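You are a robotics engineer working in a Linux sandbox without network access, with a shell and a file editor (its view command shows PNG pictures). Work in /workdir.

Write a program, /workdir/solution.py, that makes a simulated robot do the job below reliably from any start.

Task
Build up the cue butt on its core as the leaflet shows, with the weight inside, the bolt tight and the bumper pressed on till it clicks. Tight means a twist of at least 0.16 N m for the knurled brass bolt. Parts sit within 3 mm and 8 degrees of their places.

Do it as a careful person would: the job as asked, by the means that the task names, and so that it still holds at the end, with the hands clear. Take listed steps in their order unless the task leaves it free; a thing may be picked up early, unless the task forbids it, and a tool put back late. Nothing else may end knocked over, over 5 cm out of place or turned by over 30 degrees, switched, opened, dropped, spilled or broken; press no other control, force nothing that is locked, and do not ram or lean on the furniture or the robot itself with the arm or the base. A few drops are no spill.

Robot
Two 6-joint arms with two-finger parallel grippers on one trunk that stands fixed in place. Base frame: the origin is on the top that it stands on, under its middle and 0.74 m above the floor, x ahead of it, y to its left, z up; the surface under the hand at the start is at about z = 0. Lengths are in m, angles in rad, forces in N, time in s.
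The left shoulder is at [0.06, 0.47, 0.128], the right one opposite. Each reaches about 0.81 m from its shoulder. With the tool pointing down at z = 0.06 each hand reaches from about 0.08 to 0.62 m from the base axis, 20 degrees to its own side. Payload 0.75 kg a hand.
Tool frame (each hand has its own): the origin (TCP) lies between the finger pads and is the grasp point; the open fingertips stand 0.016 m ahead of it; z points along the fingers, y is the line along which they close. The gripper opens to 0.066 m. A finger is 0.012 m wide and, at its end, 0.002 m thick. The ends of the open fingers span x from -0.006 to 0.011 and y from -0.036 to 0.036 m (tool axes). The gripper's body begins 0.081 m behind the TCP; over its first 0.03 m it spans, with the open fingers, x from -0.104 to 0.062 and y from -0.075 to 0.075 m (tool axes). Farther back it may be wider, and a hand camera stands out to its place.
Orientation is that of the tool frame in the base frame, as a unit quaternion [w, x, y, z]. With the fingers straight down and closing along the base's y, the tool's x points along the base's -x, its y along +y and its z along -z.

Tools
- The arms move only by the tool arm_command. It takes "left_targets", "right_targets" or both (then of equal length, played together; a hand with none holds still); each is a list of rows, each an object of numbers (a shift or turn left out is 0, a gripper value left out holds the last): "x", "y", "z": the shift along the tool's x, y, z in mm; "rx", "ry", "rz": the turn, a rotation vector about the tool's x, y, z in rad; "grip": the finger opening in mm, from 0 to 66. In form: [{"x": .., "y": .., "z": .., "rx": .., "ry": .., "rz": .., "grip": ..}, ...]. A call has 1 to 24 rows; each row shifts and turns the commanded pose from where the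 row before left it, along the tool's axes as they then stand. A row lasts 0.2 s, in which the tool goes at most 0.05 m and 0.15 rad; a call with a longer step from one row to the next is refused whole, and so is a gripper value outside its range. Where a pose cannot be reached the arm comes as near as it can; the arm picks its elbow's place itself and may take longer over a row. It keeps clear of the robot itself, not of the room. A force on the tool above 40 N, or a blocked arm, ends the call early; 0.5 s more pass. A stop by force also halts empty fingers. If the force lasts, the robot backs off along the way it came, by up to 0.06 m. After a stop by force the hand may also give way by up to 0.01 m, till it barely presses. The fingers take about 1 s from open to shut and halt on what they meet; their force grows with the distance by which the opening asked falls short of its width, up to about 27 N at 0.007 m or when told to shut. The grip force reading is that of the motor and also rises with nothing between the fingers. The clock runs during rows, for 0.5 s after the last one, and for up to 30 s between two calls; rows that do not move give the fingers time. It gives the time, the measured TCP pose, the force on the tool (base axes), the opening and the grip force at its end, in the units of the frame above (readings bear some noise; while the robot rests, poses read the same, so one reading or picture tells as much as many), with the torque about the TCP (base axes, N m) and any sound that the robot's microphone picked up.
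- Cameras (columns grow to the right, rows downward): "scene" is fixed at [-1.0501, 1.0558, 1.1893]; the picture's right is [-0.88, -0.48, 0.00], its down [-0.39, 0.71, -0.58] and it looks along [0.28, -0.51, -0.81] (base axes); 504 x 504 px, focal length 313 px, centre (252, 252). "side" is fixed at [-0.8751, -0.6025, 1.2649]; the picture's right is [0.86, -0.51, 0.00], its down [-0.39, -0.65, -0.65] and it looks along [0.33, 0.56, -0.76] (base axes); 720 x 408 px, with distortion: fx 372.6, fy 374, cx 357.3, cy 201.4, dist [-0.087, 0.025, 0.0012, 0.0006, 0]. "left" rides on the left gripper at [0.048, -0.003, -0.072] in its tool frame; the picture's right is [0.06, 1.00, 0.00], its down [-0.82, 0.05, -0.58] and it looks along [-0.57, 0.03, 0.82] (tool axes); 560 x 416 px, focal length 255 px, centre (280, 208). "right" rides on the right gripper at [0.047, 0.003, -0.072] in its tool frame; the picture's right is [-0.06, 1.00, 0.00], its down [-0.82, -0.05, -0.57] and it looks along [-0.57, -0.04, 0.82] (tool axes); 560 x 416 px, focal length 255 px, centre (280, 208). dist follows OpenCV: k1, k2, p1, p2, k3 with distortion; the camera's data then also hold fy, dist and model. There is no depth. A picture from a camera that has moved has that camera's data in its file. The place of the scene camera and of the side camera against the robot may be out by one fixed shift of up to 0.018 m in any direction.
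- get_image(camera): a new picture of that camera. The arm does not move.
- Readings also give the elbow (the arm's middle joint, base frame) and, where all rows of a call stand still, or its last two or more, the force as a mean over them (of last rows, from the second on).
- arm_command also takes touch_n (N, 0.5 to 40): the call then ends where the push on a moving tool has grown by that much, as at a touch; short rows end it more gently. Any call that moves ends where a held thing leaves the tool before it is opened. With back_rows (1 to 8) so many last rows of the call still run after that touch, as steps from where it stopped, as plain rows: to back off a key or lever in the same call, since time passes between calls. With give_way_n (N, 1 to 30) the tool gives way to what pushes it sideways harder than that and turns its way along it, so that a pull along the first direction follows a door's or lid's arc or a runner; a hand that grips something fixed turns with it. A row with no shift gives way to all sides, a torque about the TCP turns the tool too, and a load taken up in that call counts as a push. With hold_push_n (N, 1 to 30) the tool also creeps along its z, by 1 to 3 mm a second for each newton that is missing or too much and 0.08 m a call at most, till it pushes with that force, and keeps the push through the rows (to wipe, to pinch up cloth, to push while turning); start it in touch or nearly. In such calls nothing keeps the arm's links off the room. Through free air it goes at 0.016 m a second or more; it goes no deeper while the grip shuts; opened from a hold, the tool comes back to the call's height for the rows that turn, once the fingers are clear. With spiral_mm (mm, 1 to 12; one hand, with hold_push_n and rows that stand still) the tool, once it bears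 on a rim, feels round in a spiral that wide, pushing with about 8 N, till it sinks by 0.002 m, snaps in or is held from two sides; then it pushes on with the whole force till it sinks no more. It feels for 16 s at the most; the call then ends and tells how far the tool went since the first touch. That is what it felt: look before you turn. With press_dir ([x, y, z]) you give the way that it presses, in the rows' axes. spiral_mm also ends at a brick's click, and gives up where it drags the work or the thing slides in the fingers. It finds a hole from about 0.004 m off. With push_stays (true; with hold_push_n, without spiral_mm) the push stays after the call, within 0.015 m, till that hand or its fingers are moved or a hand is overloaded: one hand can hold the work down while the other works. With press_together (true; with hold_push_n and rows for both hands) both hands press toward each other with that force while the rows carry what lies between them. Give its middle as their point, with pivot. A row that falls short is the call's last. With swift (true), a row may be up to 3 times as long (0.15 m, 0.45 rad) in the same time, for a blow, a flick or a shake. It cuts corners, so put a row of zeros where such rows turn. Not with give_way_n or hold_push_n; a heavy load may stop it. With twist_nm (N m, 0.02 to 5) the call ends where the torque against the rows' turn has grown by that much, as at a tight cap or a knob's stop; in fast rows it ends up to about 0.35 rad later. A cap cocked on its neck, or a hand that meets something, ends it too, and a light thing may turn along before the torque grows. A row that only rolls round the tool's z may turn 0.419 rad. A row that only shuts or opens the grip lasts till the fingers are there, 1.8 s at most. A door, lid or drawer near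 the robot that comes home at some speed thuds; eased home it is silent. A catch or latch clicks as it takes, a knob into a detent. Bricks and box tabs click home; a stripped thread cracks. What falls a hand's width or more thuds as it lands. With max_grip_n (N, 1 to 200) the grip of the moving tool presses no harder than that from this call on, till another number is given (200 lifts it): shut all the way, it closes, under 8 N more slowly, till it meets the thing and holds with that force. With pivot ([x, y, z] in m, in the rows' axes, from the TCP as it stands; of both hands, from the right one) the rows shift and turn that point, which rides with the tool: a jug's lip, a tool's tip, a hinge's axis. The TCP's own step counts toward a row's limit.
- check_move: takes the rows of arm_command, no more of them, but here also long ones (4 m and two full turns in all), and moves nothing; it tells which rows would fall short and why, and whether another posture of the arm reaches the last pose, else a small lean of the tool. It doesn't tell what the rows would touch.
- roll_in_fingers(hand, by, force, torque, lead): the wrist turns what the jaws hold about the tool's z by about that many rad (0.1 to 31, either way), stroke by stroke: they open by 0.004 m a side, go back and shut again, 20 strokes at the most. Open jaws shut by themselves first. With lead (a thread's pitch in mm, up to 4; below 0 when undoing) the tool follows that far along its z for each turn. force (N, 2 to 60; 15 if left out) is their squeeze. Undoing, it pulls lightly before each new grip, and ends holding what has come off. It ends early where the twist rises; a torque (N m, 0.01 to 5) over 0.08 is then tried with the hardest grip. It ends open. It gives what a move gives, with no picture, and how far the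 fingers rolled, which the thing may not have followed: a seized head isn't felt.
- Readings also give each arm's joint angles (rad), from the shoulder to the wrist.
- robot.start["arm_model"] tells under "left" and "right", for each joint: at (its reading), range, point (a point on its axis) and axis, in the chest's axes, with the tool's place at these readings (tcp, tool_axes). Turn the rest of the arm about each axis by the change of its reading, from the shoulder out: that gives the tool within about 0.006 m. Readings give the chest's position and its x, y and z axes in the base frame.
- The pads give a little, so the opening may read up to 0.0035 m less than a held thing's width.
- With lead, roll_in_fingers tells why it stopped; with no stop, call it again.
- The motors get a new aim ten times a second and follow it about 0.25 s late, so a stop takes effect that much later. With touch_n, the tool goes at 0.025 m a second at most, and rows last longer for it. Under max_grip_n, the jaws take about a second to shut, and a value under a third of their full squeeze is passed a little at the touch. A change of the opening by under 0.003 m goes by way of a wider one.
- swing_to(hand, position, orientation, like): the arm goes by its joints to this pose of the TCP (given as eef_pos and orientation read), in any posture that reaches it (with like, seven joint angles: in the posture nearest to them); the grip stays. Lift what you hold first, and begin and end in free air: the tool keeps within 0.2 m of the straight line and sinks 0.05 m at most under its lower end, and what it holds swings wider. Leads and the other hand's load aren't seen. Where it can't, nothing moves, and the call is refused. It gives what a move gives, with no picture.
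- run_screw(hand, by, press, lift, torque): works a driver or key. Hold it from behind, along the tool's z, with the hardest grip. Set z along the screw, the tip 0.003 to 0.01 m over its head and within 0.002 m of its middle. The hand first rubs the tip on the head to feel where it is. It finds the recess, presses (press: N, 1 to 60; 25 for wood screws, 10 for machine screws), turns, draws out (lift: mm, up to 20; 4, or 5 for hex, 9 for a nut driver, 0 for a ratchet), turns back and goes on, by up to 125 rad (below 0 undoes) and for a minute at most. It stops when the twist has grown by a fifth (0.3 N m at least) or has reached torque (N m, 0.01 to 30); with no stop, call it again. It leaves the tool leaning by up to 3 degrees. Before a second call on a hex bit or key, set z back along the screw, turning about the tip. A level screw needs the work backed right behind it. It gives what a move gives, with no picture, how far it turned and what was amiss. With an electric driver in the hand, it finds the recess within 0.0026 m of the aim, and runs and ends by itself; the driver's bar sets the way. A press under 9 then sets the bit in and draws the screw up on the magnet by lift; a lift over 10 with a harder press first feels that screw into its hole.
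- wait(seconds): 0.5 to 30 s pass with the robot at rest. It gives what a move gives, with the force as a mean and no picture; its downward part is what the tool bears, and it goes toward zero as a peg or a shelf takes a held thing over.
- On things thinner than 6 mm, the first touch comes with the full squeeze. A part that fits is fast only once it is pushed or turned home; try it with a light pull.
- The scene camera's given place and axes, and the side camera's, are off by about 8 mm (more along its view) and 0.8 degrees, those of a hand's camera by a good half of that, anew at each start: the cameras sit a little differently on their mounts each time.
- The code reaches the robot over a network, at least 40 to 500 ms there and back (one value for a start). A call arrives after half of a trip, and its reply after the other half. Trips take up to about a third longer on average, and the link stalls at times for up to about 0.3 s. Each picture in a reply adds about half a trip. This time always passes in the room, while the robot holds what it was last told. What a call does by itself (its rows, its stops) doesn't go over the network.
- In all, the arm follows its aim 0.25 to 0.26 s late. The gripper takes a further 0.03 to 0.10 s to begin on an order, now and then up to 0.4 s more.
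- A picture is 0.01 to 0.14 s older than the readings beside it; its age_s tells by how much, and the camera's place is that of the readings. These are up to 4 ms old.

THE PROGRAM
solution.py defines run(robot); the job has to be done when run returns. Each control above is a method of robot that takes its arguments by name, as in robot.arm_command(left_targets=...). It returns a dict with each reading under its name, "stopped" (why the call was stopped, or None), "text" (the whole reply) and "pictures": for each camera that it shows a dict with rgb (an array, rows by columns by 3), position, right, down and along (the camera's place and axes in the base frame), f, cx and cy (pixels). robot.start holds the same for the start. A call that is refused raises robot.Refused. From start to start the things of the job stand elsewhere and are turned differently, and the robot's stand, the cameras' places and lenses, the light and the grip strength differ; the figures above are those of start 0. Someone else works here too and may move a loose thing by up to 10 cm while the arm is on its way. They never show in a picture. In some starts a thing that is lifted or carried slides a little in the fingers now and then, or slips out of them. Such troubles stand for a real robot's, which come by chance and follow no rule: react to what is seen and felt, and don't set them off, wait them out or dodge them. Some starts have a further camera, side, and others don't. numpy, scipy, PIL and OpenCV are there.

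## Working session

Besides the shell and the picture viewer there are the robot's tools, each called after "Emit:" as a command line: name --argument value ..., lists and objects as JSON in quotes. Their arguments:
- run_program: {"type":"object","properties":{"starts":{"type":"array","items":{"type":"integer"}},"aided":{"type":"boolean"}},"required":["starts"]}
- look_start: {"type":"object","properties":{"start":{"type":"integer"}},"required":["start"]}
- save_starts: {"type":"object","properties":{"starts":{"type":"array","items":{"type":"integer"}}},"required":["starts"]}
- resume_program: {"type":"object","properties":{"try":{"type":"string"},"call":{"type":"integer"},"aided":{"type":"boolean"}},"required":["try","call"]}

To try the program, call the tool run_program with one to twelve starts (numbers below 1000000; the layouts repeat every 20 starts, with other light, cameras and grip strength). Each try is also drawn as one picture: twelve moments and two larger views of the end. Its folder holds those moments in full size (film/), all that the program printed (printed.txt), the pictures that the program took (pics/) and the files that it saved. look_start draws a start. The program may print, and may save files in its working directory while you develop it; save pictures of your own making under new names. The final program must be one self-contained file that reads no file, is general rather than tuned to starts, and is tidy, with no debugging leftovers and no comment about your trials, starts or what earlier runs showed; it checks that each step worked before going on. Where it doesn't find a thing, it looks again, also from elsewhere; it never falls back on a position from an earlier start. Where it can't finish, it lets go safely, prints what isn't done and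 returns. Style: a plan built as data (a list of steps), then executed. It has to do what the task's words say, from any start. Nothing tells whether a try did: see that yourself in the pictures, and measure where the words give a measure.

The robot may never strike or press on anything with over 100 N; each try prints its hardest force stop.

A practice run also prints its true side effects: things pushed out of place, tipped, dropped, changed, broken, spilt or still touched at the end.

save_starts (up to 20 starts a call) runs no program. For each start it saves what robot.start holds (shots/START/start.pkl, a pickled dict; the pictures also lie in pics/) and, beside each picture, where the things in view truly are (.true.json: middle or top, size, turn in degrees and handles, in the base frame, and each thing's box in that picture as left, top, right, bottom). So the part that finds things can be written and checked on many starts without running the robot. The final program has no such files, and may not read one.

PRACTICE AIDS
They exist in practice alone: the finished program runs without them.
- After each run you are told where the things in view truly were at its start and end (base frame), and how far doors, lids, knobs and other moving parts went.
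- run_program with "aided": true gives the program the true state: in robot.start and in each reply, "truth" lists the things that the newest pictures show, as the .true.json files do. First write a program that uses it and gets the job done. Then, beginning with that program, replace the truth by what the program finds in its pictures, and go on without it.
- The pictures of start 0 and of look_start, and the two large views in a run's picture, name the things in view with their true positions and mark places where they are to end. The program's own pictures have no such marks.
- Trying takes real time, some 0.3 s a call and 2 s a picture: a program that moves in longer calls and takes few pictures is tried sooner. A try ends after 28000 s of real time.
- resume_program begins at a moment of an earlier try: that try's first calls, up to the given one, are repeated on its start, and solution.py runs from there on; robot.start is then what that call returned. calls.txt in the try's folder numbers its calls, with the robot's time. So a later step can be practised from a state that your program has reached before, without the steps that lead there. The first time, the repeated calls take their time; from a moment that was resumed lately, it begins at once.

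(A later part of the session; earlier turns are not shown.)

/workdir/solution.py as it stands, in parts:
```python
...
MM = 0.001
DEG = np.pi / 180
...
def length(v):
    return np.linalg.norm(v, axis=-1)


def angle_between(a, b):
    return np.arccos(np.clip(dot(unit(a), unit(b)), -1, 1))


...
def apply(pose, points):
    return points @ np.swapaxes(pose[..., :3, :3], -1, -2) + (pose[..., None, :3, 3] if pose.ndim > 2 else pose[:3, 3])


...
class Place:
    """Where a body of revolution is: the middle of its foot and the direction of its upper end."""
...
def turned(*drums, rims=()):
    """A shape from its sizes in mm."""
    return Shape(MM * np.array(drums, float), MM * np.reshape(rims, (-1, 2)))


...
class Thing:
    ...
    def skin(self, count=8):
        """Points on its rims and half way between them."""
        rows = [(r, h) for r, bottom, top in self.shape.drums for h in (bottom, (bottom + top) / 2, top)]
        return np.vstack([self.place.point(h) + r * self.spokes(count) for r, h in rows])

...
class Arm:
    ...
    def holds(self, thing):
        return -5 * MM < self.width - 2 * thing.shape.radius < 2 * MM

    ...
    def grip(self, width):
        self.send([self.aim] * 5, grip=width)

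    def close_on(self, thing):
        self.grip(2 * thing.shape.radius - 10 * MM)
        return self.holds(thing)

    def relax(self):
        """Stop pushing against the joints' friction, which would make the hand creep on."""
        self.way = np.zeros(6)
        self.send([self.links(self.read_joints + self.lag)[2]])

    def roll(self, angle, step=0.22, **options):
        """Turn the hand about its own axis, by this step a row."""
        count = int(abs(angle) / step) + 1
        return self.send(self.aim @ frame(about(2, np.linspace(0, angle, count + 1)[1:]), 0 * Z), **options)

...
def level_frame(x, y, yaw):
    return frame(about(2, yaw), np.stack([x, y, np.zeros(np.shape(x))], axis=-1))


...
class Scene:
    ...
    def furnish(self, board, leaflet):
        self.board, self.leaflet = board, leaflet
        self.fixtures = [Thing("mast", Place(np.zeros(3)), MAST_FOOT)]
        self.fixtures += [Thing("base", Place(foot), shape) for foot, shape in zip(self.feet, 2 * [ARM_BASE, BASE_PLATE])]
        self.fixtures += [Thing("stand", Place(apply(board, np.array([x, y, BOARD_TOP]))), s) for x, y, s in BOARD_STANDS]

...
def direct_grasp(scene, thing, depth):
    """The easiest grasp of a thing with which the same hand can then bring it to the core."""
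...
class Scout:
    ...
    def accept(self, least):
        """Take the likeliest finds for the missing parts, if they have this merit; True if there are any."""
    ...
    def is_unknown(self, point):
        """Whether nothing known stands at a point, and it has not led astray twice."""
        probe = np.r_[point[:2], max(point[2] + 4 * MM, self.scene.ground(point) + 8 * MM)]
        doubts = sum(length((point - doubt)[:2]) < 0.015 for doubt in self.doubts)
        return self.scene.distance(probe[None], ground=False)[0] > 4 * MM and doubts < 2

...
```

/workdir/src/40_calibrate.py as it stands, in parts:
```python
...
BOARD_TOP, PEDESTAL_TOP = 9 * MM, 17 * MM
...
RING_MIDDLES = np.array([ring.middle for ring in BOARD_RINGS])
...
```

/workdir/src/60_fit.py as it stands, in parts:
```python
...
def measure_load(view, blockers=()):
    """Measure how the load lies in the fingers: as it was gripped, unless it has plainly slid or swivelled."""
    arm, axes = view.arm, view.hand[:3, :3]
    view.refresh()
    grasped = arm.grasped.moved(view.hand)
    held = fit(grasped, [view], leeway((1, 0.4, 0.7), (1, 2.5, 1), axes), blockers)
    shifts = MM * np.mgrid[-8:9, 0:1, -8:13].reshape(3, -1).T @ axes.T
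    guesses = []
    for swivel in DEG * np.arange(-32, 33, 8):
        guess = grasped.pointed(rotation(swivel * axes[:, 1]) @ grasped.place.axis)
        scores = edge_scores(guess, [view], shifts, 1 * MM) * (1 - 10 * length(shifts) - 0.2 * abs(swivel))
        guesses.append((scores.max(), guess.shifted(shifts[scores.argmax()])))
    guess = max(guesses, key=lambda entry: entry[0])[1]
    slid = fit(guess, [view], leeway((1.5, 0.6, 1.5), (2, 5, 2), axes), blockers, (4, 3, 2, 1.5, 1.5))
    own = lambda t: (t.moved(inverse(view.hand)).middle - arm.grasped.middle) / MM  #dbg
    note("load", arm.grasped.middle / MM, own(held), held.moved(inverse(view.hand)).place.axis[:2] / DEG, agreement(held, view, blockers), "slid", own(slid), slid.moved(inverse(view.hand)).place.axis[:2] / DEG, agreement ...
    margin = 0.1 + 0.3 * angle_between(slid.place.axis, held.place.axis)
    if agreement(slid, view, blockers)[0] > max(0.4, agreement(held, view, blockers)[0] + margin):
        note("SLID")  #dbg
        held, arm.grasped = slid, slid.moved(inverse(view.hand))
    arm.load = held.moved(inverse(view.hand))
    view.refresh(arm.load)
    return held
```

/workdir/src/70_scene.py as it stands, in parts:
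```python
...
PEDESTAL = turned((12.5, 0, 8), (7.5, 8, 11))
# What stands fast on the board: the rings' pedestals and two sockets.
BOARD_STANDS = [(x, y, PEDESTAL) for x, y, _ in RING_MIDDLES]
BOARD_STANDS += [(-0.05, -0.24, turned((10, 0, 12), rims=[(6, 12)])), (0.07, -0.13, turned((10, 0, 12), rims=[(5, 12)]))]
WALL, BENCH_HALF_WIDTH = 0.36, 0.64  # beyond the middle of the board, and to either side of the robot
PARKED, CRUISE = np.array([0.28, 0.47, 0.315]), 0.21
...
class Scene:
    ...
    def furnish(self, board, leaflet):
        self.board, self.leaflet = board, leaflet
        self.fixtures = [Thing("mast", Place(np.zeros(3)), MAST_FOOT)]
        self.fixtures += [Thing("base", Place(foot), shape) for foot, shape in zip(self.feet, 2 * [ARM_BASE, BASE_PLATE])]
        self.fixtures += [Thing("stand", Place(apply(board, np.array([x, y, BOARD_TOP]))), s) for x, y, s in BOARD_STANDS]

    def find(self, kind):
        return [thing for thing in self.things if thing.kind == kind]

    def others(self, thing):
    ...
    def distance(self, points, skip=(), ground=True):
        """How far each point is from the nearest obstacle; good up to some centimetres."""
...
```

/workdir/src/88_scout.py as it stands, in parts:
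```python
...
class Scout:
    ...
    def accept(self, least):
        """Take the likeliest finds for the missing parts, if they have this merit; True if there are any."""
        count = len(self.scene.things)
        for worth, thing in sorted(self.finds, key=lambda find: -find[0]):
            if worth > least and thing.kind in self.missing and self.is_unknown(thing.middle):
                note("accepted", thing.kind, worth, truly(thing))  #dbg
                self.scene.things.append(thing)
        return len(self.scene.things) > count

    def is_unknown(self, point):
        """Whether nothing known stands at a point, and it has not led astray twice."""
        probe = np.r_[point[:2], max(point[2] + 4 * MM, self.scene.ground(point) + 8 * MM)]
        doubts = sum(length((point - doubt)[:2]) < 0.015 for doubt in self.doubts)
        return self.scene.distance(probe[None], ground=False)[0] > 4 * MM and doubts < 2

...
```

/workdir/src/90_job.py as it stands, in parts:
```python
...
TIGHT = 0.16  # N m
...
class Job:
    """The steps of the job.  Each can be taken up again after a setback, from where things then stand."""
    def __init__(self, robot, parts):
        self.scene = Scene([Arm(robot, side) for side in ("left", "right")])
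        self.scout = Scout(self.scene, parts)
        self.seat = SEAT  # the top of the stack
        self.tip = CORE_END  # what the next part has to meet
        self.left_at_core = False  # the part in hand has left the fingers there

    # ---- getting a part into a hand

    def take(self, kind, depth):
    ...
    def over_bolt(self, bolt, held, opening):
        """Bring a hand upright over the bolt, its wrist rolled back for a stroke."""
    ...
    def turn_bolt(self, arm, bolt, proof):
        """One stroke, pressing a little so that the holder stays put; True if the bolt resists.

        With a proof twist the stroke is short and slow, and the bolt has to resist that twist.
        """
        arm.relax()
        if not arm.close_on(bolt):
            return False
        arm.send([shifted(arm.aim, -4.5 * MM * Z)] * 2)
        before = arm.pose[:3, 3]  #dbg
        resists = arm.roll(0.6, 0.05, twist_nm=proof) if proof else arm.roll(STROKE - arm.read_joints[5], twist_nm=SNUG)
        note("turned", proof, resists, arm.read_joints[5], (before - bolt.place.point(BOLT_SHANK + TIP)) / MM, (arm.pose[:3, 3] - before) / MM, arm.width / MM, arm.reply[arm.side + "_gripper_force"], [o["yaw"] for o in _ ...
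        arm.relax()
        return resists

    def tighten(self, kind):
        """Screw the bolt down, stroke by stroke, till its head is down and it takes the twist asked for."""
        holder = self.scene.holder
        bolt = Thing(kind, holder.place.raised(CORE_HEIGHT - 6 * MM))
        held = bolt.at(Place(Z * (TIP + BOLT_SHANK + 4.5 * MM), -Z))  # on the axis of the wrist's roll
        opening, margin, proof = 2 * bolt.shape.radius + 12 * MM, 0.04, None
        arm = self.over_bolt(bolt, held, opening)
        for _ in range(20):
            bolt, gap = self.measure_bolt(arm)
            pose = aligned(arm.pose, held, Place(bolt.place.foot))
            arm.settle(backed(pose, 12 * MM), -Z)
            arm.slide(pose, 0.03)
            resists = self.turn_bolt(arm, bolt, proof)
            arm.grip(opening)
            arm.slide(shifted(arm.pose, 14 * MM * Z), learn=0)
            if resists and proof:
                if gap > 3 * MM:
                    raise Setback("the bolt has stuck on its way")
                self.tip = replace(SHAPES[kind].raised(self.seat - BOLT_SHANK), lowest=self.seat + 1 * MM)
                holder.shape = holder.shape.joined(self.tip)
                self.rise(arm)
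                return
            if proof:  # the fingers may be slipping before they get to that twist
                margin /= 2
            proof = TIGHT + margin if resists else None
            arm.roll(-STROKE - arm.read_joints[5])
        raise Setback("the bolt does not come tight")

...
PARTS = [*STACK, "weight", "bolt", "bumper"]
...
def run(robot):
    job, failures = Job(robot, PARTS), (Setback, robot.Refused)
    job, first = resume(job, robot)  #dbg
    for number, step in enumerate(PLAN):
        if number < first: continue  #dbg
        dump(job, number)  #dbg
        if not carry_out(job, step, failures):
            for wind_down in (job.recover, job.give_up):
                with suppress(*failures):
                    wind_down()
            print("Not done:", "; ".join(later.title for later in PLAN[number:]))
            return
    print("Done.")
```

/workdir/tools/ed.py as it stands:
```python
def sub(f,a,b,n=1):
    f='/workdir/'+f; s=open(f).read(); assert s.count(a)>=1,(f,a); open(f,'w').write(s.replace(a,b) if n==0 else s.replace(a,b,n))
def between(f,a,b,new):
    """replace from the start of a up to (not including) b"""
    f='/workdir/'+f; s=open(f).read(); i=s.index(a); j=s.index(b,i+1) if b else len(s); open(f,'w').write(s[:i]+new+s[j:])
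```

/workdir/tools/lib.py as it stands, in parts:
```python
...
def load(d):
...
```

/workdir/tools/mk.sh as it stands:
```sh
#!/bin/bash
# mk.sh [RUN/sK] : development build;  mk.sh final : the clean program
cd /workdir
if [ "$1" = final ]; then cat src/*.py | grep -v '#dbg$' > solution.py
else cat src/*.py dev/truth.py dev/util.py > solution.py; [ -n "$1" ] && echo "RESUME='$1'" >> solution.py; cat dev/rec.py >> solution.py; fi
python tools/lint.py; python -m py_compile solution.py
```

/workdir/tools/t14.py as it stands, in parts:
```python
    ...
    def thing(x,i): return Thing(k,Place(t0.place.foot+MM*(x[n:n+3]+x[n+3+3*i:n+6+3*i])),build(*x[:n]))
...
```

```bash
cd /workdir/tools; python - <<'E'
from ed import *
f='src/70_scene.py'
between(f,'# What stands fast on the board','WALL, BENCH_HALF','''SOCKET = turned((10, 0, 12), rims=[(5.5, 12)])
SOCKET_FEET = np.array([[-0.05, -0.24, BOARD_TOP], [0.07, -0.13, BOARD_TOP]])  # on those boards that have them
''')
sub(f,'''        self.fixtures += [Thing("stand", Place(apply(board, np.array([x, y, BOARD_TOP]))), s) for x, y, s in BOARD_STANDS]

    def find(self, kind):
        return [thing for thing in self.things if thing.kind == kind]
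''','''        self.fixtures += [Thing("pedestal", Place(apply(board, np.r_[ring[:2], BOARD_TOP])), PEDESTAL) for ring in RING_MIDDLES]
        self.fixtures += [Thing("socket", Place(foot), SOCKET) for foot in apply(board, SOCKET_FEET)]

    def add(self, thing):
        """Enter a thing that has been found; where it lies there can be no socket."""
        self.things.append(thing)
        for socket in self.find("socket"):
            if socket.distance(thing.skin(16)).min() < 0:
                self.fixtures.remove(socket)

    def find(self, kind):
        return [thing for thing in self.things + self.fixtures if thing.kind == kind]
''')
f='src/88_scout.py'
sub(f,'''                self.scene.things.append(thing)
        return len''','''                self.scene.add(thing)
        return len''')
sub(f,'self.scene.distance(probe[None], ground=False)[0]','self.scene.distance(probe[None], self.scene.find("socket"), False)[0]')
f='src/60_fit.py'
sub(f,'''    """Measure how the load lies in the fingers: as it was gripped, unless it has plainly slid or swivelled."""
''','''    """Measure how the load lies in the fingers: as it was gripped, unless it has plainly slid or swivelled.

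    Things slide up or down, so a slide to the side has to be plainer still.
    """
''')
sub(f,'''    margin = 0.1 + 0.3 * angle_between(slid.place.axis, held.place.axis)
''','''    sideways = np.clip(length((slid.middle - held.middle)[:2]) / MM - 1, 0, 3)
    margin = 0.1 + 0.3 * angle_between(slid.place.axis, held.place.axis) + 0.05 * sideways
''')
f='src/90_job.py'
sub(f,'''        self.left_at_core = False  # the part in hand has left the fingers there
''','''        self.left_at_core = False  # the part in hand has left the fingers there
        self.strokes = 32  # how many more the bolt may be given
        self.margin = 0.02  # N m; how much more than tight it is to be
''')
sub(f,'''        arm.relax()
        if not arm.close_on(bolt):
            return False
''','''        arm.relax()
        arm.grip(0)  # the hardest grip
        if not arm.holds(bolt):
            return False
''')
sub(f,'arm.roll(0.6, 0.05, twist_nm=proof)','arm.roll(0.5, 0.05, twist_nm=proof)')
sub(f,'''        opening, margin, proof = 2 * bolt.shape.radius + 12 * MM, 0.04, None
        arm = self.over_bolt(bolt, held, opening)
        for _ in range(20):
''','''        opening, proof = 2 * bolt.shape.radius + 12 * MM, None
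        arm = self.over_bolt(bolt, held, opening)
        while self.strokes:
            self.strokes -= 1
''')
sub(f,'''                margin /= 2
            proof = TIGHT + margin if''','''                self.margin /= 2
            proof = TIGHT + self.margin if''')
E
cd ..; tools/mk.sh final; sed -n 1,440p solution.py | awk 'NR<=141 || NR>=441'; cat src/30_view.py src/40_calibrate.py
```

```text
unused: ['box_points']
unused methods: []
long lines: 21 of 2130
"""Build up a cue butt on its core, with two arms and their hand cameras.

The arms are first calibrated against the parts board.  Every part is a body of revolution; it is
found by its colour and then measured by fitting its outline to the pictures, before it is gripped,
in the fingers, and on the core.  Lengths are in m and angles in rad unless said otherwise.
"""

from collections.abc import Callable
from contextlib import suppress
from dataclasses import dataclass, field, replace
from functools import cached_property
from itertools import pairwise, product

import cv2
import numpy as np
from scipy.linalg import block_diag
from scipy.optimize import least_squares
from scipy.spatial.transform import Rotation

MM = 0.001
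DEG = np.pi / 180
X, Y, Z = np.eye(3)
TURNS = np.arange(24) * np.pi / 12


class Setback(Exception):
    """A move did not turn out as planned; the step may be tried again."""


# ------------------------------------------------------------------------------------- geometry


def unit(v):
    return v / (np.linalg.norm(v, axis=-1, keepdims=True) + 1e-12)


def dot(a, b):
    return np.sum(a * b, axis=-1)


def length(v):
    return np.linalg.norm(v, axis=-1)


def angle_between(a, b):
    return np.arccos(np.clip(dot(unit(a), unit(b)), -1, 1))


def heading(angle):
    """Level unit vector(s) at this angle from the x axis."""
    return np.stack([np.cos(angle), np.sin(angle), np.zeros(np.shape(angle))], axis=-1)


def axes_along(axis):
    """Axes whose z is this one and whose y is level."""
    level = unit(np.cross(Z, axis) + 1e-9 * Y)
    return np.column_stack([np.cross(level, axis), level, axis])


def rotation(vector):
    return Rotation.from_rotvec(vector).as_matrix()


def rotation_vector(matrix):
    return Rotation.from_matrix(matrix).as_rotvec()


def about(axis, angle):
    """Rotation(s) about a coordinate axis, given as 0, 1 or 2."""
    i, j = (axis + 1) % 3, (axis + 2) % 3
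    out = np.zeros(np.shape(angle) + (3, 3))
    out[..., axis, axis] = 1
    out[..., i, i] = out[..., j, j] = np.cos(angle)
    out[..., j, i] = np.sin(angle)
    out[..., i, j] = -np.sin(angle)
    return out


def frame(axes, origin):
    """Homogeneous transform(s)."""
    out = np.zeros(np.broadcast_shapes(np.shape(axes)[:-2], np.shape(origin)[:-1]) + (4, 4))
    out[..., :3, :3], out[..., :3, 3], out[..., 3, 3] = axes, origin, 1
    return out


def nudge(six):
    """The transform of a shift and a rotation vector."""
    return frame(rotation(six[3:]), six[:3])


def shifted(pose, shift):
    return frame(pose[..., :3, :3], pose[..., :3, 3] + shift)


def backed(pose, distance):
    """The pose drawn back along its own z."""
    return shifted(pose, -np.asarray(distance)[..., None] * pose[..., :3, 2])


def apply(pose, points):
    return points @ np.swapaxes(pose[..., :3, :3], -1, -2) + (pose[..., None, :3, 3] if pose.ndim > 2 else pose[:3, 3])


def inverse(pose):
    return np.linalg.inv(pose)


def downward(yaw, lean=0.0):
    """Axes of a hand that points down, its camera looking toward yaw; lean < 0 points it that way too."""
    return about(2, yaw) @ about(1, np.pi + lean)


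def distance_to_segment(points, a, b):
    along = np.clip(dot(points - a, b - a) / dot(b - a, b - a), 0, 1)
    return length(points - a - along[..., None] * (b - a))


def outside(beyond):
    """Signed distance from a box, given how far a point is beyond each pair of its faces."""
    return length(np.maximum(beyond, 0)) + np.minimum(beyond.max(axis=-1), 0)


@dataclass(frozen=True, eq=False)
class Place:
    """Where a body of revolution is: the middle of its foot and the direction of its upper end."""

    foot: np.ndarray
    axis: np.ndarray = field(default_factory=Z.copy)

    def moved(self, pose):
        return Place(apply(pose, self.foot), pose[:3, :3] @ self.axis)

    def point(self, height):
        return self.foot + height * self.axis

    def raised(self, height):
        return Place(self.point(height), self.axis)

    @property
    def tilt(self):
        return angle_between(self.axis, Z)


# ------------------------------------------------------------------------------------- pictures

# Edges of one finger that the hand's camera sees, from the tip back; y counts from the pad outward.
FINGER_EDGES = MM * np.array(
    [
        [[7.71, 1.57, 15.92], [12.67, 12.46, -8.8]],  # the outer edge on the camera's side
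        [[6.94, 0.0, 16.08], [-2.09, -0.12, 15.83]],  # the tip
        [[-2.09, -0.12, 15.83], [-11.06, 2.4, -8.8]],  # the inner edge on the far side
    ]
)
TONES = np.array([[1 / 3, 1 / 3, 1 / 3], [1, -1, 0], [0, 1, -1]], np.float32).T


def finger_edges(width):
    """Ends of those edges for both fingers, in the tool's frame."""
    return np.array([(FINGER_EDGES + Y * width / 2) * [1, side, 1] for side in (1, -1)])


def along_edges(ends, count):
    """Points and tangents along straight edges, given by their ends."""
    ends = np.reshape(ends, (-1, 1, 2, 3))
    span = ends[:, :, 1] - ends[:, :, 0]
    points = ends[:, :, 0] + np.linspace(0.1, 0.9, count)[:, None] * span
    return points.reshape(-1, 3), np.broadcast_to(unit(span), points.shape).reshape(-1, 3)


def sample(image, pixels):
    """Values of an image at these (column, row) places."""
    flat = np.reshape(pixels, (-1, 2)).astype(np.float32)
    padded = np.resize(flat, (len(flat) // 1024 + 1, 1024, 2)) if len(flat) else np.zeros((1, 1, 2), np.float32)
    values = cv2.remap(image, padded, None, cv2.INTER_LINEAR, borderMode=cv2.BORDER_REPLICATE)
    return values.reshape(-1, *image.shape[2:])[: len(flat)].reshape(np.shape(pixels)[:-1] + image.shape[2:])


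class View:
    """A picture from a hand's camera, with the hand's place at that moment."""

    def __init__(self, arm, picture):
        self.arm, self.width, self.read_joints = arm, arm.width, arm.read_joints
        self.rgb = cv2.GaussianBlur(picture["rgb"].astype(np.float32), (0, 0), 0.6)
        self.focal = picture["f"]
        self.middle = np.array([picture["cx"], picture["cy"]]) - 0.5
        self.refresh(arm.load)

    def refresh(self, load=None):
        """Apply the arm's present calibration, and mark what the fingers and their load leave clear."""
        self.edge_maps = None, None
        self.hand = self.arm.pose_at(self.read_joints + self.arm.offset)
        self.camera = self.hand @ self.arm.mount
        self.eye = self.camera[:3, 3]
        covered = np.zeros(self.rgb.shape[:2], np.uint8)
        for outer, tip, inner in self.project(finger_edges(self.width), self.arm.mount):
            knuckle = outer[0] + 100 * unit(outer[1] - outer[0])
            side = np.array([900 * np.sign(knuckle[0] - outer[0, 0]), 0])
            root = inner[0] + 600 * unit(inner[1] - inner[0])
            corners = [outer[0], tip[0], tip[1], root, root + side, knuckle + side, knuckle]
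            cv2.fillPoly(covered, [np.round(corners).astype(np.int32)], 1)
        if load:
            self.fill(covered, load.moved(self.hand).skin(16), 1)
        covered[[0, -1]] = covered[:, [0, -1]] = 1
        self.clear = 1 - cv2.dilate(covered, np.ones((7, 7))).astype(np.float32)

    def project(self, points, camera=None):
        camera = self.camera if camera is None else camera
        local = (points - camera[:3, 3]) @ camera[:3, :3]
        return self.focal * local[..., :2] / np.maximum(local[..., 2:], 1e-4) + self.middle

    def shows(self, points):
        return sample(self.clear, self.project(points)) > 0.5

    def fill(self, mask, points, value, margin=0):
        """Paint the convex outline of these points into a mask."""
        depth = (points - self.eye) @ self.camera[:3, 2] - 0.02
        near, far = points[depth <= 0], points[depth > 0]
        share = depth[depth <= 0, None] / (depth[depth <= 0, None] - depth[depth > 0])
        points = np.vstack([far, (near[:, None] + share[..., None] * (far - near[:, None])).reshape(-1, 3)])
        if len(far):
            hull = cv2.convexHull(np.round(self.project(points)).astype(np.int32))
            cv2.fillConvexPoly(mask, hull, value)
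            if margin:
                cv2.polylines(mask, [hull], True, value, 2 * margin + 1)

    def tones(self, rgb):
        """Brightness, redness and yellowness of colours, against those of the board's wood."""
        return (np.log(rgb + 5) - self.arm.wood) @ TONES

    def normals(self, points, tangents, camera=None):
        along = unit(self.project(points + 1e-4 * tangents, camera) - self.project(points, camera))
        return along[..., ::-1] * [1, -1]

    def find_edges(self, points, tangents, reach, camera=None):
        """For each point of an outline: the picture's nearest good edge, its normal and its contrast."""
        pixels, normals = self.project(points, camera), self.normals(points, tangents, camera)
        steps = np.arange(-reach - 1, reach + 1.01, 0.5)
        lines = pixels[:, None] + steps[:, None] * normals[:, None]
        sideways = (normals[:, ::-1] * [1, -1])[:, None]
        strip = sample(self.rgb, np.array([lines - sideways, lines, lines + sideways])).mean(axis=0)
        slope = length(strip[:, 2:] - strip[:, :-2])
        before, here, after = slope[:, :-2], slope[:, 1:-1], slope[:, 2:]
        merit = np.sqrt(here) * ((here >= before) & (here > after)) * np.exp(-0.5 * (steps[2:-2] / reach) ** 2)
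        best = np.arange(len(points)), merit.argmax(axis=1)
        bend = np.minimum(before[best] - 2 * here[best] + after[best], -1e-6)
        offsets = steps[2:-2][best[1]] + np.clip(0.25 * (before[best] - after[best]) / bend, -0.25, 0.25)
        return pixels + offsets[:, None] * normals, normals, here[best] * (merit[best] > 0)

    def edges(self, blur):
        """For each of eight directions, how plain an edge that faces it is near each pixel."""
        if self.edge_maps[0] != blur:
            soft = cv2.GaussianBlur(self.rgb, (0, 0), 0.4 * blur)
            gx, gy = (cv2.Sobel(soft, cv2.CV_32F, k, 1 - k, scale=max(1, 0.6 * blur) / 8) for k in (1, 0))
            xx, xy, yy = dot(gx, gx), dot(gx, gy), dot(gy, gy)
            maps = []
            for c, s, _ in np.float32(heading(np.arange(8) * np.pi / 8)):
                facing = np.maximum(c * c * xx + 2 * c * s * xy + s * s * yy, 0)
                plain = np.tanh(np.maximum(np.sqrt(facing) - 2.5, 0) / 8) * (facing / (xx + yy + 1e-6)) ** 2
                plain = cv2.dilate(plain, np.ones((3, 3)), iterations=round(0.6 * blur))
                maps.append(np.where(self.clear, cv2.GaussianBlur(plain, (0, 0), 0.6 * blur), 0.3))
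            self.edge_maps = blur, np.float16(maps)
        return self.edge_maps[1]


def trust(contrast):
    """How much an edge of this contrast counts, from 0 to 1."""
    return np.clip((contrast - 4) / 10, 0, 1)


# ---------------------------------------------------------------------------------- calibration

BOARD_HALF = np.array([0.095, 0.27])
BOARD_TOP, PEDESTAL_TOP = 9 * MM, 17 * MM
DARK, BLUISH, REDDISH = np.array([[-0.33, -0.33, -0.33], [-1, 0, 1], [1.5, -1.5, 0]])  # of log colours
MARKS = {"black ring": DARK, "checked ring": DARK, "red ring": REDDISH, "blue ring": BLUISH}
# The rings as they are laid out on the board, with x and y from its middle.
BOARD_RINGS = [
    Thing(kind, Place(np.array([x, y, PEDESTAL_TOP])))
    for kind, x, y in [
        ("black ring", -0.050, 0.115),
        ("black ring", -0.050, -0.115),
        ("black ring", 0.015, 0.115),
        ("black ring", 0.015, -0.115),
        ("checked ring", -0.050, 0.178),
        ("checked ring", -0.050, -0.178),
        ("red ring", 0.015, 0.178),
        ("blue ring", -0.030, 0.241),
    ]
]
RING_MIDDLES = np.array([ring.middle for ring in BOARD_RINGS])
BOARD_LABEL = np.array([[x, y, BOARD_TOP] for x in (-0.094, -0.075) for y in (0.145, 0.26)])


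def level_frame(x, y, yaw):
    return frame(about(2, yaw), np.stack([x, y, np.zeros(np.shape(x))], axis=-1))


def calibrate_mount(view):
    """Find where the camera sits against the fingers, from their outline in a picture; True if that fits."""
    arm = view.arm
    points, tangents = along_edges(finger_edges(view.width), 12)
    dark = cv2.GaussianBlur(np.clip((75 - view.rgb.max(axis=2)) / 30, 0, 1), (0, 0), 1)
    rim = cv2.GaussianBlur(np.hypot(*np.gradient(dark)), (0, 0), 1.5)
    shifts = MM * np.mgrid[-12:13, -12:13, -14:15:2].reshape(3, -1).T
    score = sample(rim, view.project(points - shifts[:, None], arm.given_mount)).sum(axis=1)
    values = np.r_[shifts[score.argmax()], np.zeros(3)]
    spread = np.repeat([0.02, 0.01], 3)

    def mount(values):
        return shifted(frame(rotation(values[3:]) @ arm.given_mount[:3, :3], arm.given_mount[:3, 3]), values[:3])

    for reach in (5, 3, 2, 1.5):
        found, normals, contrast = view.find_edges(points, tangents, reach, mount(values))

        def misses(v):
            return np.r_[dot(view.project(points, mount(v)) - found, normals) * trust(contrast), v / spread]

        result = least_squares(misses, values, loss="soft_l1", f_scale=0.3, x_scale=MM)
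        values = result.x
    arm.mount = mount(values)
    note('mount', np.mean((np.abs(result.fun[:-6]) < 0.6) * trust(contrast)), values[:3] / MM)  #dbg
    return np.mean((np.abs(result.fun[:-6]) < 0.6) * trust(contrast)) > 0.5


@dataclass(frozen=True, eq=False)
class Spotting:
    """Which of the board's rings a view shows, at which pixels, and the board's rough x, y and yaw."""

    view: View
    numbers: list
    pixels: np.ndarray
    board: np.ndarray


def spot_rings(view, near=None):
    """Match the board's pattern of rings to a picture, anywhere or near a known place."""
    cell, corner, shape = 2.5 * MM, np.array([-0.15, -0.55]), (300, 440)
    ground = np.dstack([*(np.indices(shape) * cell + corner[:, None, None]), np.full(shape, RING_MIDDLES[0, 2])])
    colours = np.log(sample(view.rgb, view.project(ground)) + 10) - view.arm.wood
    usable = cv2.erode(np.float32(view.shows(ground) & (length(ground - view.eye) < 0.62)), np.ones((17, 17)))
    radius = cell * np.hypot(*np.mgrid[-10:11, -10:11])
    band, rest = np.abs(radius - 12.5 * MM) < 3 * MM, np.abs(radius - 22 * MM) < 3 * MM
    band, rest = (cv2.filter2D(colours, -1, kernel / kernel.sum()) for kernel in (band, rest))
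    stands_out = (band - rest) * (usable * (rest @ BLUISH < 0.28) * (rest @ REDDISH < 0))[..., None]
    likeness = [np.float32(stands_out @ MARKS[ring.kind]) for ring in BOARD_RINGS]
    boards = np.mgrid[0.05:0.45:0.005, -0.25:0.25:0.005, -0.3:0.31:0.05].reshape(3, -1)
    if near is not None:
        boards = boards[:, length((boards.T - near) * [1, 1, 0.5]) < 0.07]
    cells = (apply(level_frame(*boards), RING_MIDDLES)[..., :2] - corner) / cell
    lenient = [cv2.blur(cv2.dilate(np.clip(like, 0, 0.45), np.ones((5, 5))), (5, 5)) for like in likeness]
    best = sum(sample(like, cells[:, k, ::-1]) for k, like in enumerate(lenient)).argmax()
    numbers, pixels = [], []
    for k, like in enumerate(likeness):
        like = like * (length(np.moveaxis(np.indices(shape), 0, -1) - cells[best, k]) < 7)
        if like.max() > 0.2:
            numbers.append(k)
            pixels.append(view.project(ground[np.unravel_index(like.argmax(), shape)]))
    return Spotting(view, numbers, np.array(pixels), boards[:, best])


def board_outline(eye):
    """Points and tangents of the board's and its rings' outlines, in the board's frame."""
    corners = np.c_[BOARD_HALF * [[-1, -1], [1, -1], [1, 1], [-1, 1]], np.full(4, BOARD_TOP)]
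    points, tangents = along_edges(np.stack([corners, np.roll(corners, 1, axis=0)], axis=1), 30)
    sharp = dot(np.cross(Z, tangents), eye - points) < 0  # the side under the edge does not show
    parts = [(points, tangents * sharp[:, None])]
    outward = heading(np.arange(20) * np.pi / 10)
    for ring in BOARD_RINGS:
        points = ring.place.foot + RING_RADIUS * outward
        points[:, 2] += ring.shape.height * (dot(outward, eye - points) < 0)
        parts.append((points, np.cross(Z, outward)))
    return map(np.vstack, zip(*parts))


def calibrate(arms, views, spotted):
    """Find the arms' joint offsets and the board's frame from pictures of the board."""
    if any(sum(spotting.view.arm is arm for spotting in spotted) < 2 for arm in arms):
        raise Setback("the board was not seen well enough")
    values = np.r_[np.median([spotting.board for spotting in spotted], axis=0), np.zeros(12 * len(arms))]
    spread = np.tile(np.r_[np.array([2, 1.5, 1.5, 4, 2, 3]) * DEG, [1.5 * MM] * 3, [0.5 * DEG] * 3], len(arms))

    def cameras(values):
        """Each picture's camera in the board's frame."""
        for arm, own in zip(arms, values[3:].reshape(-1, 12)):
            arm.offset, arm.slack = own[:6], nudge(own[6:])
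        to_board = inverse(level_frame(*values[:3]))
        return {view: to_board @ view.arm.pose_at(view.read_joints + view.arm.offset) @ view.arm.mount for view in views}

    def adjust(values, misses, scale):
        def total(v):
            return np.concatenate([*misses(cameras(v)), v[3:] / spread * scale / 2])

        def soften(squares):
            """Cauchy's loss for the pictures, plain squares for the prior."""
            plain = np.arange(len(squares)) >= len(squares) - len(spread)
            fall = np.where(plain, 1, 1 / (1 + squares))
            return np.array([np.where(plain, squares, np.log1p(squares)), fall, 0 * fall])

        return least_squares(total, values, loss=soften, f_scale=scale, x_scale=0.01, max_nfev=12).x

    def ring_misses(at):
        return [(s.view.project(RING_MIDDLES[s.numbers], at[s.view]) - s.pixels).ravel() for s in spotted]

    for scale in (12, 5, 2):
        values = adjust(values, ring_misses, scale)
    for reach in (5, 3, 2.5):
        edges = []
        for view, camera in cameras(values).items():
            points, tangents = board_outline(camera[:3, 3])
            found, normals, contrast = view.find_edges(points, tangents, reach, camera)
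            weights = trust(contrast) * sample(view.clear, view.project(points, camera))
            edges.append((view, points, found, normals * weights[:, None] * 0.4))
        values = adjust(values, lambda at: [dot(v.project(p, at[v]) - f, n) for v, p, f, n in edges], reach / 8)
    cameras(values)
    board = level_frame(*values[:3])
    for view in views:
        view.refresh()
    for arm in arms:
        own = [spotting for spotting in spotted if spotting.view.arm is arm]
        shares = [agreement(BOARD_RINGS[k].moved(board), s.view)[0] for s in own for k in s.numbers]
        note("calibrated", arm.side, len(own), np.median(shares), arm.offset / DEG, arm.slack[:3, 3] / MM)  #dbg
        if np.median(shares) < 0.35:
            raise Setback(f"the {arm.side} hand's pictures of the board do not agree")
    calibrate_colours(arms, views, board, BOARD_HALF - 0.01)
    return board


def calibrate_colours(arms, views, middle, half):
    """Note the colour of the wood in a rectangle, as each camera shows it."""
    wood = apply(middle, np.mgrid[-1:1:17j, -1:1:53j, 1:2].reshape(3, -1).T * [*half, BOARD_TOP])
    for arm in arms:
        colours = [sample(view.rgb, view.project(wood[view.shows(wood)])) for view in views if view.arm is arm]
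        arm.wood = np.log(np.median(np.vstack(colours), axis=0) + 5)
```

```bash
cd /workdir/tools; python - <<'E'
from ed import *
sub('src/90_job.py','''    job, failures = Job(robot, PARTS), (Setback, robot.Refused)
''','''    job = Job(robot, PARTS)
    failures = (Setback, robot.Refused, ValueError, IndexError)  # the last two come of pictures that show too little
''')
E
cd ..; tools/mk.sh final; grep -nE "note\(|tag\(|dbg|truly|open\(" solution.py | grep -v "self.note\|def note"; cat > tools/t71.py <<'E'
from lib import *
class R: start=pickle.load(open('/workdir/shots/8/start.pkl','rb'))
job=Job(R,PARTS); sc=job.scene
sc.furnish(level_frame(.323,.039,-2*DEG),level_frame(.58,.045,0)); print([(f.kind,f.place.foot) for f in sc.fixtures if f.kind=='socket'],len(sc.fixtures))
sc.things=[Thing('holder',Place(np.array([.308,.039,.009])))]
b=Thing('bumper',Place(np.array([.39,-.105,.009]))); print(job.scout.is_unknown(b.middle))
job.scout.finds=[(.6,b)]; print(job.scout.accept(.4),len(sc.fixtures),job.scout.is_unknown(b.middle),direct_grasp(sc,b,.013).ease)
E
python tools/t71.py; cp solution.py final_a.py
```

```text
unused: ['box_points']
unused methods: []
long lines: 21 of 2131
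[('socket', array([ 0.26, -0.2 ,  0.01])), ('socket', array([ 0.39, -0.09,  0.01]))] 15
True
True 14 False 1.581120979521361
```

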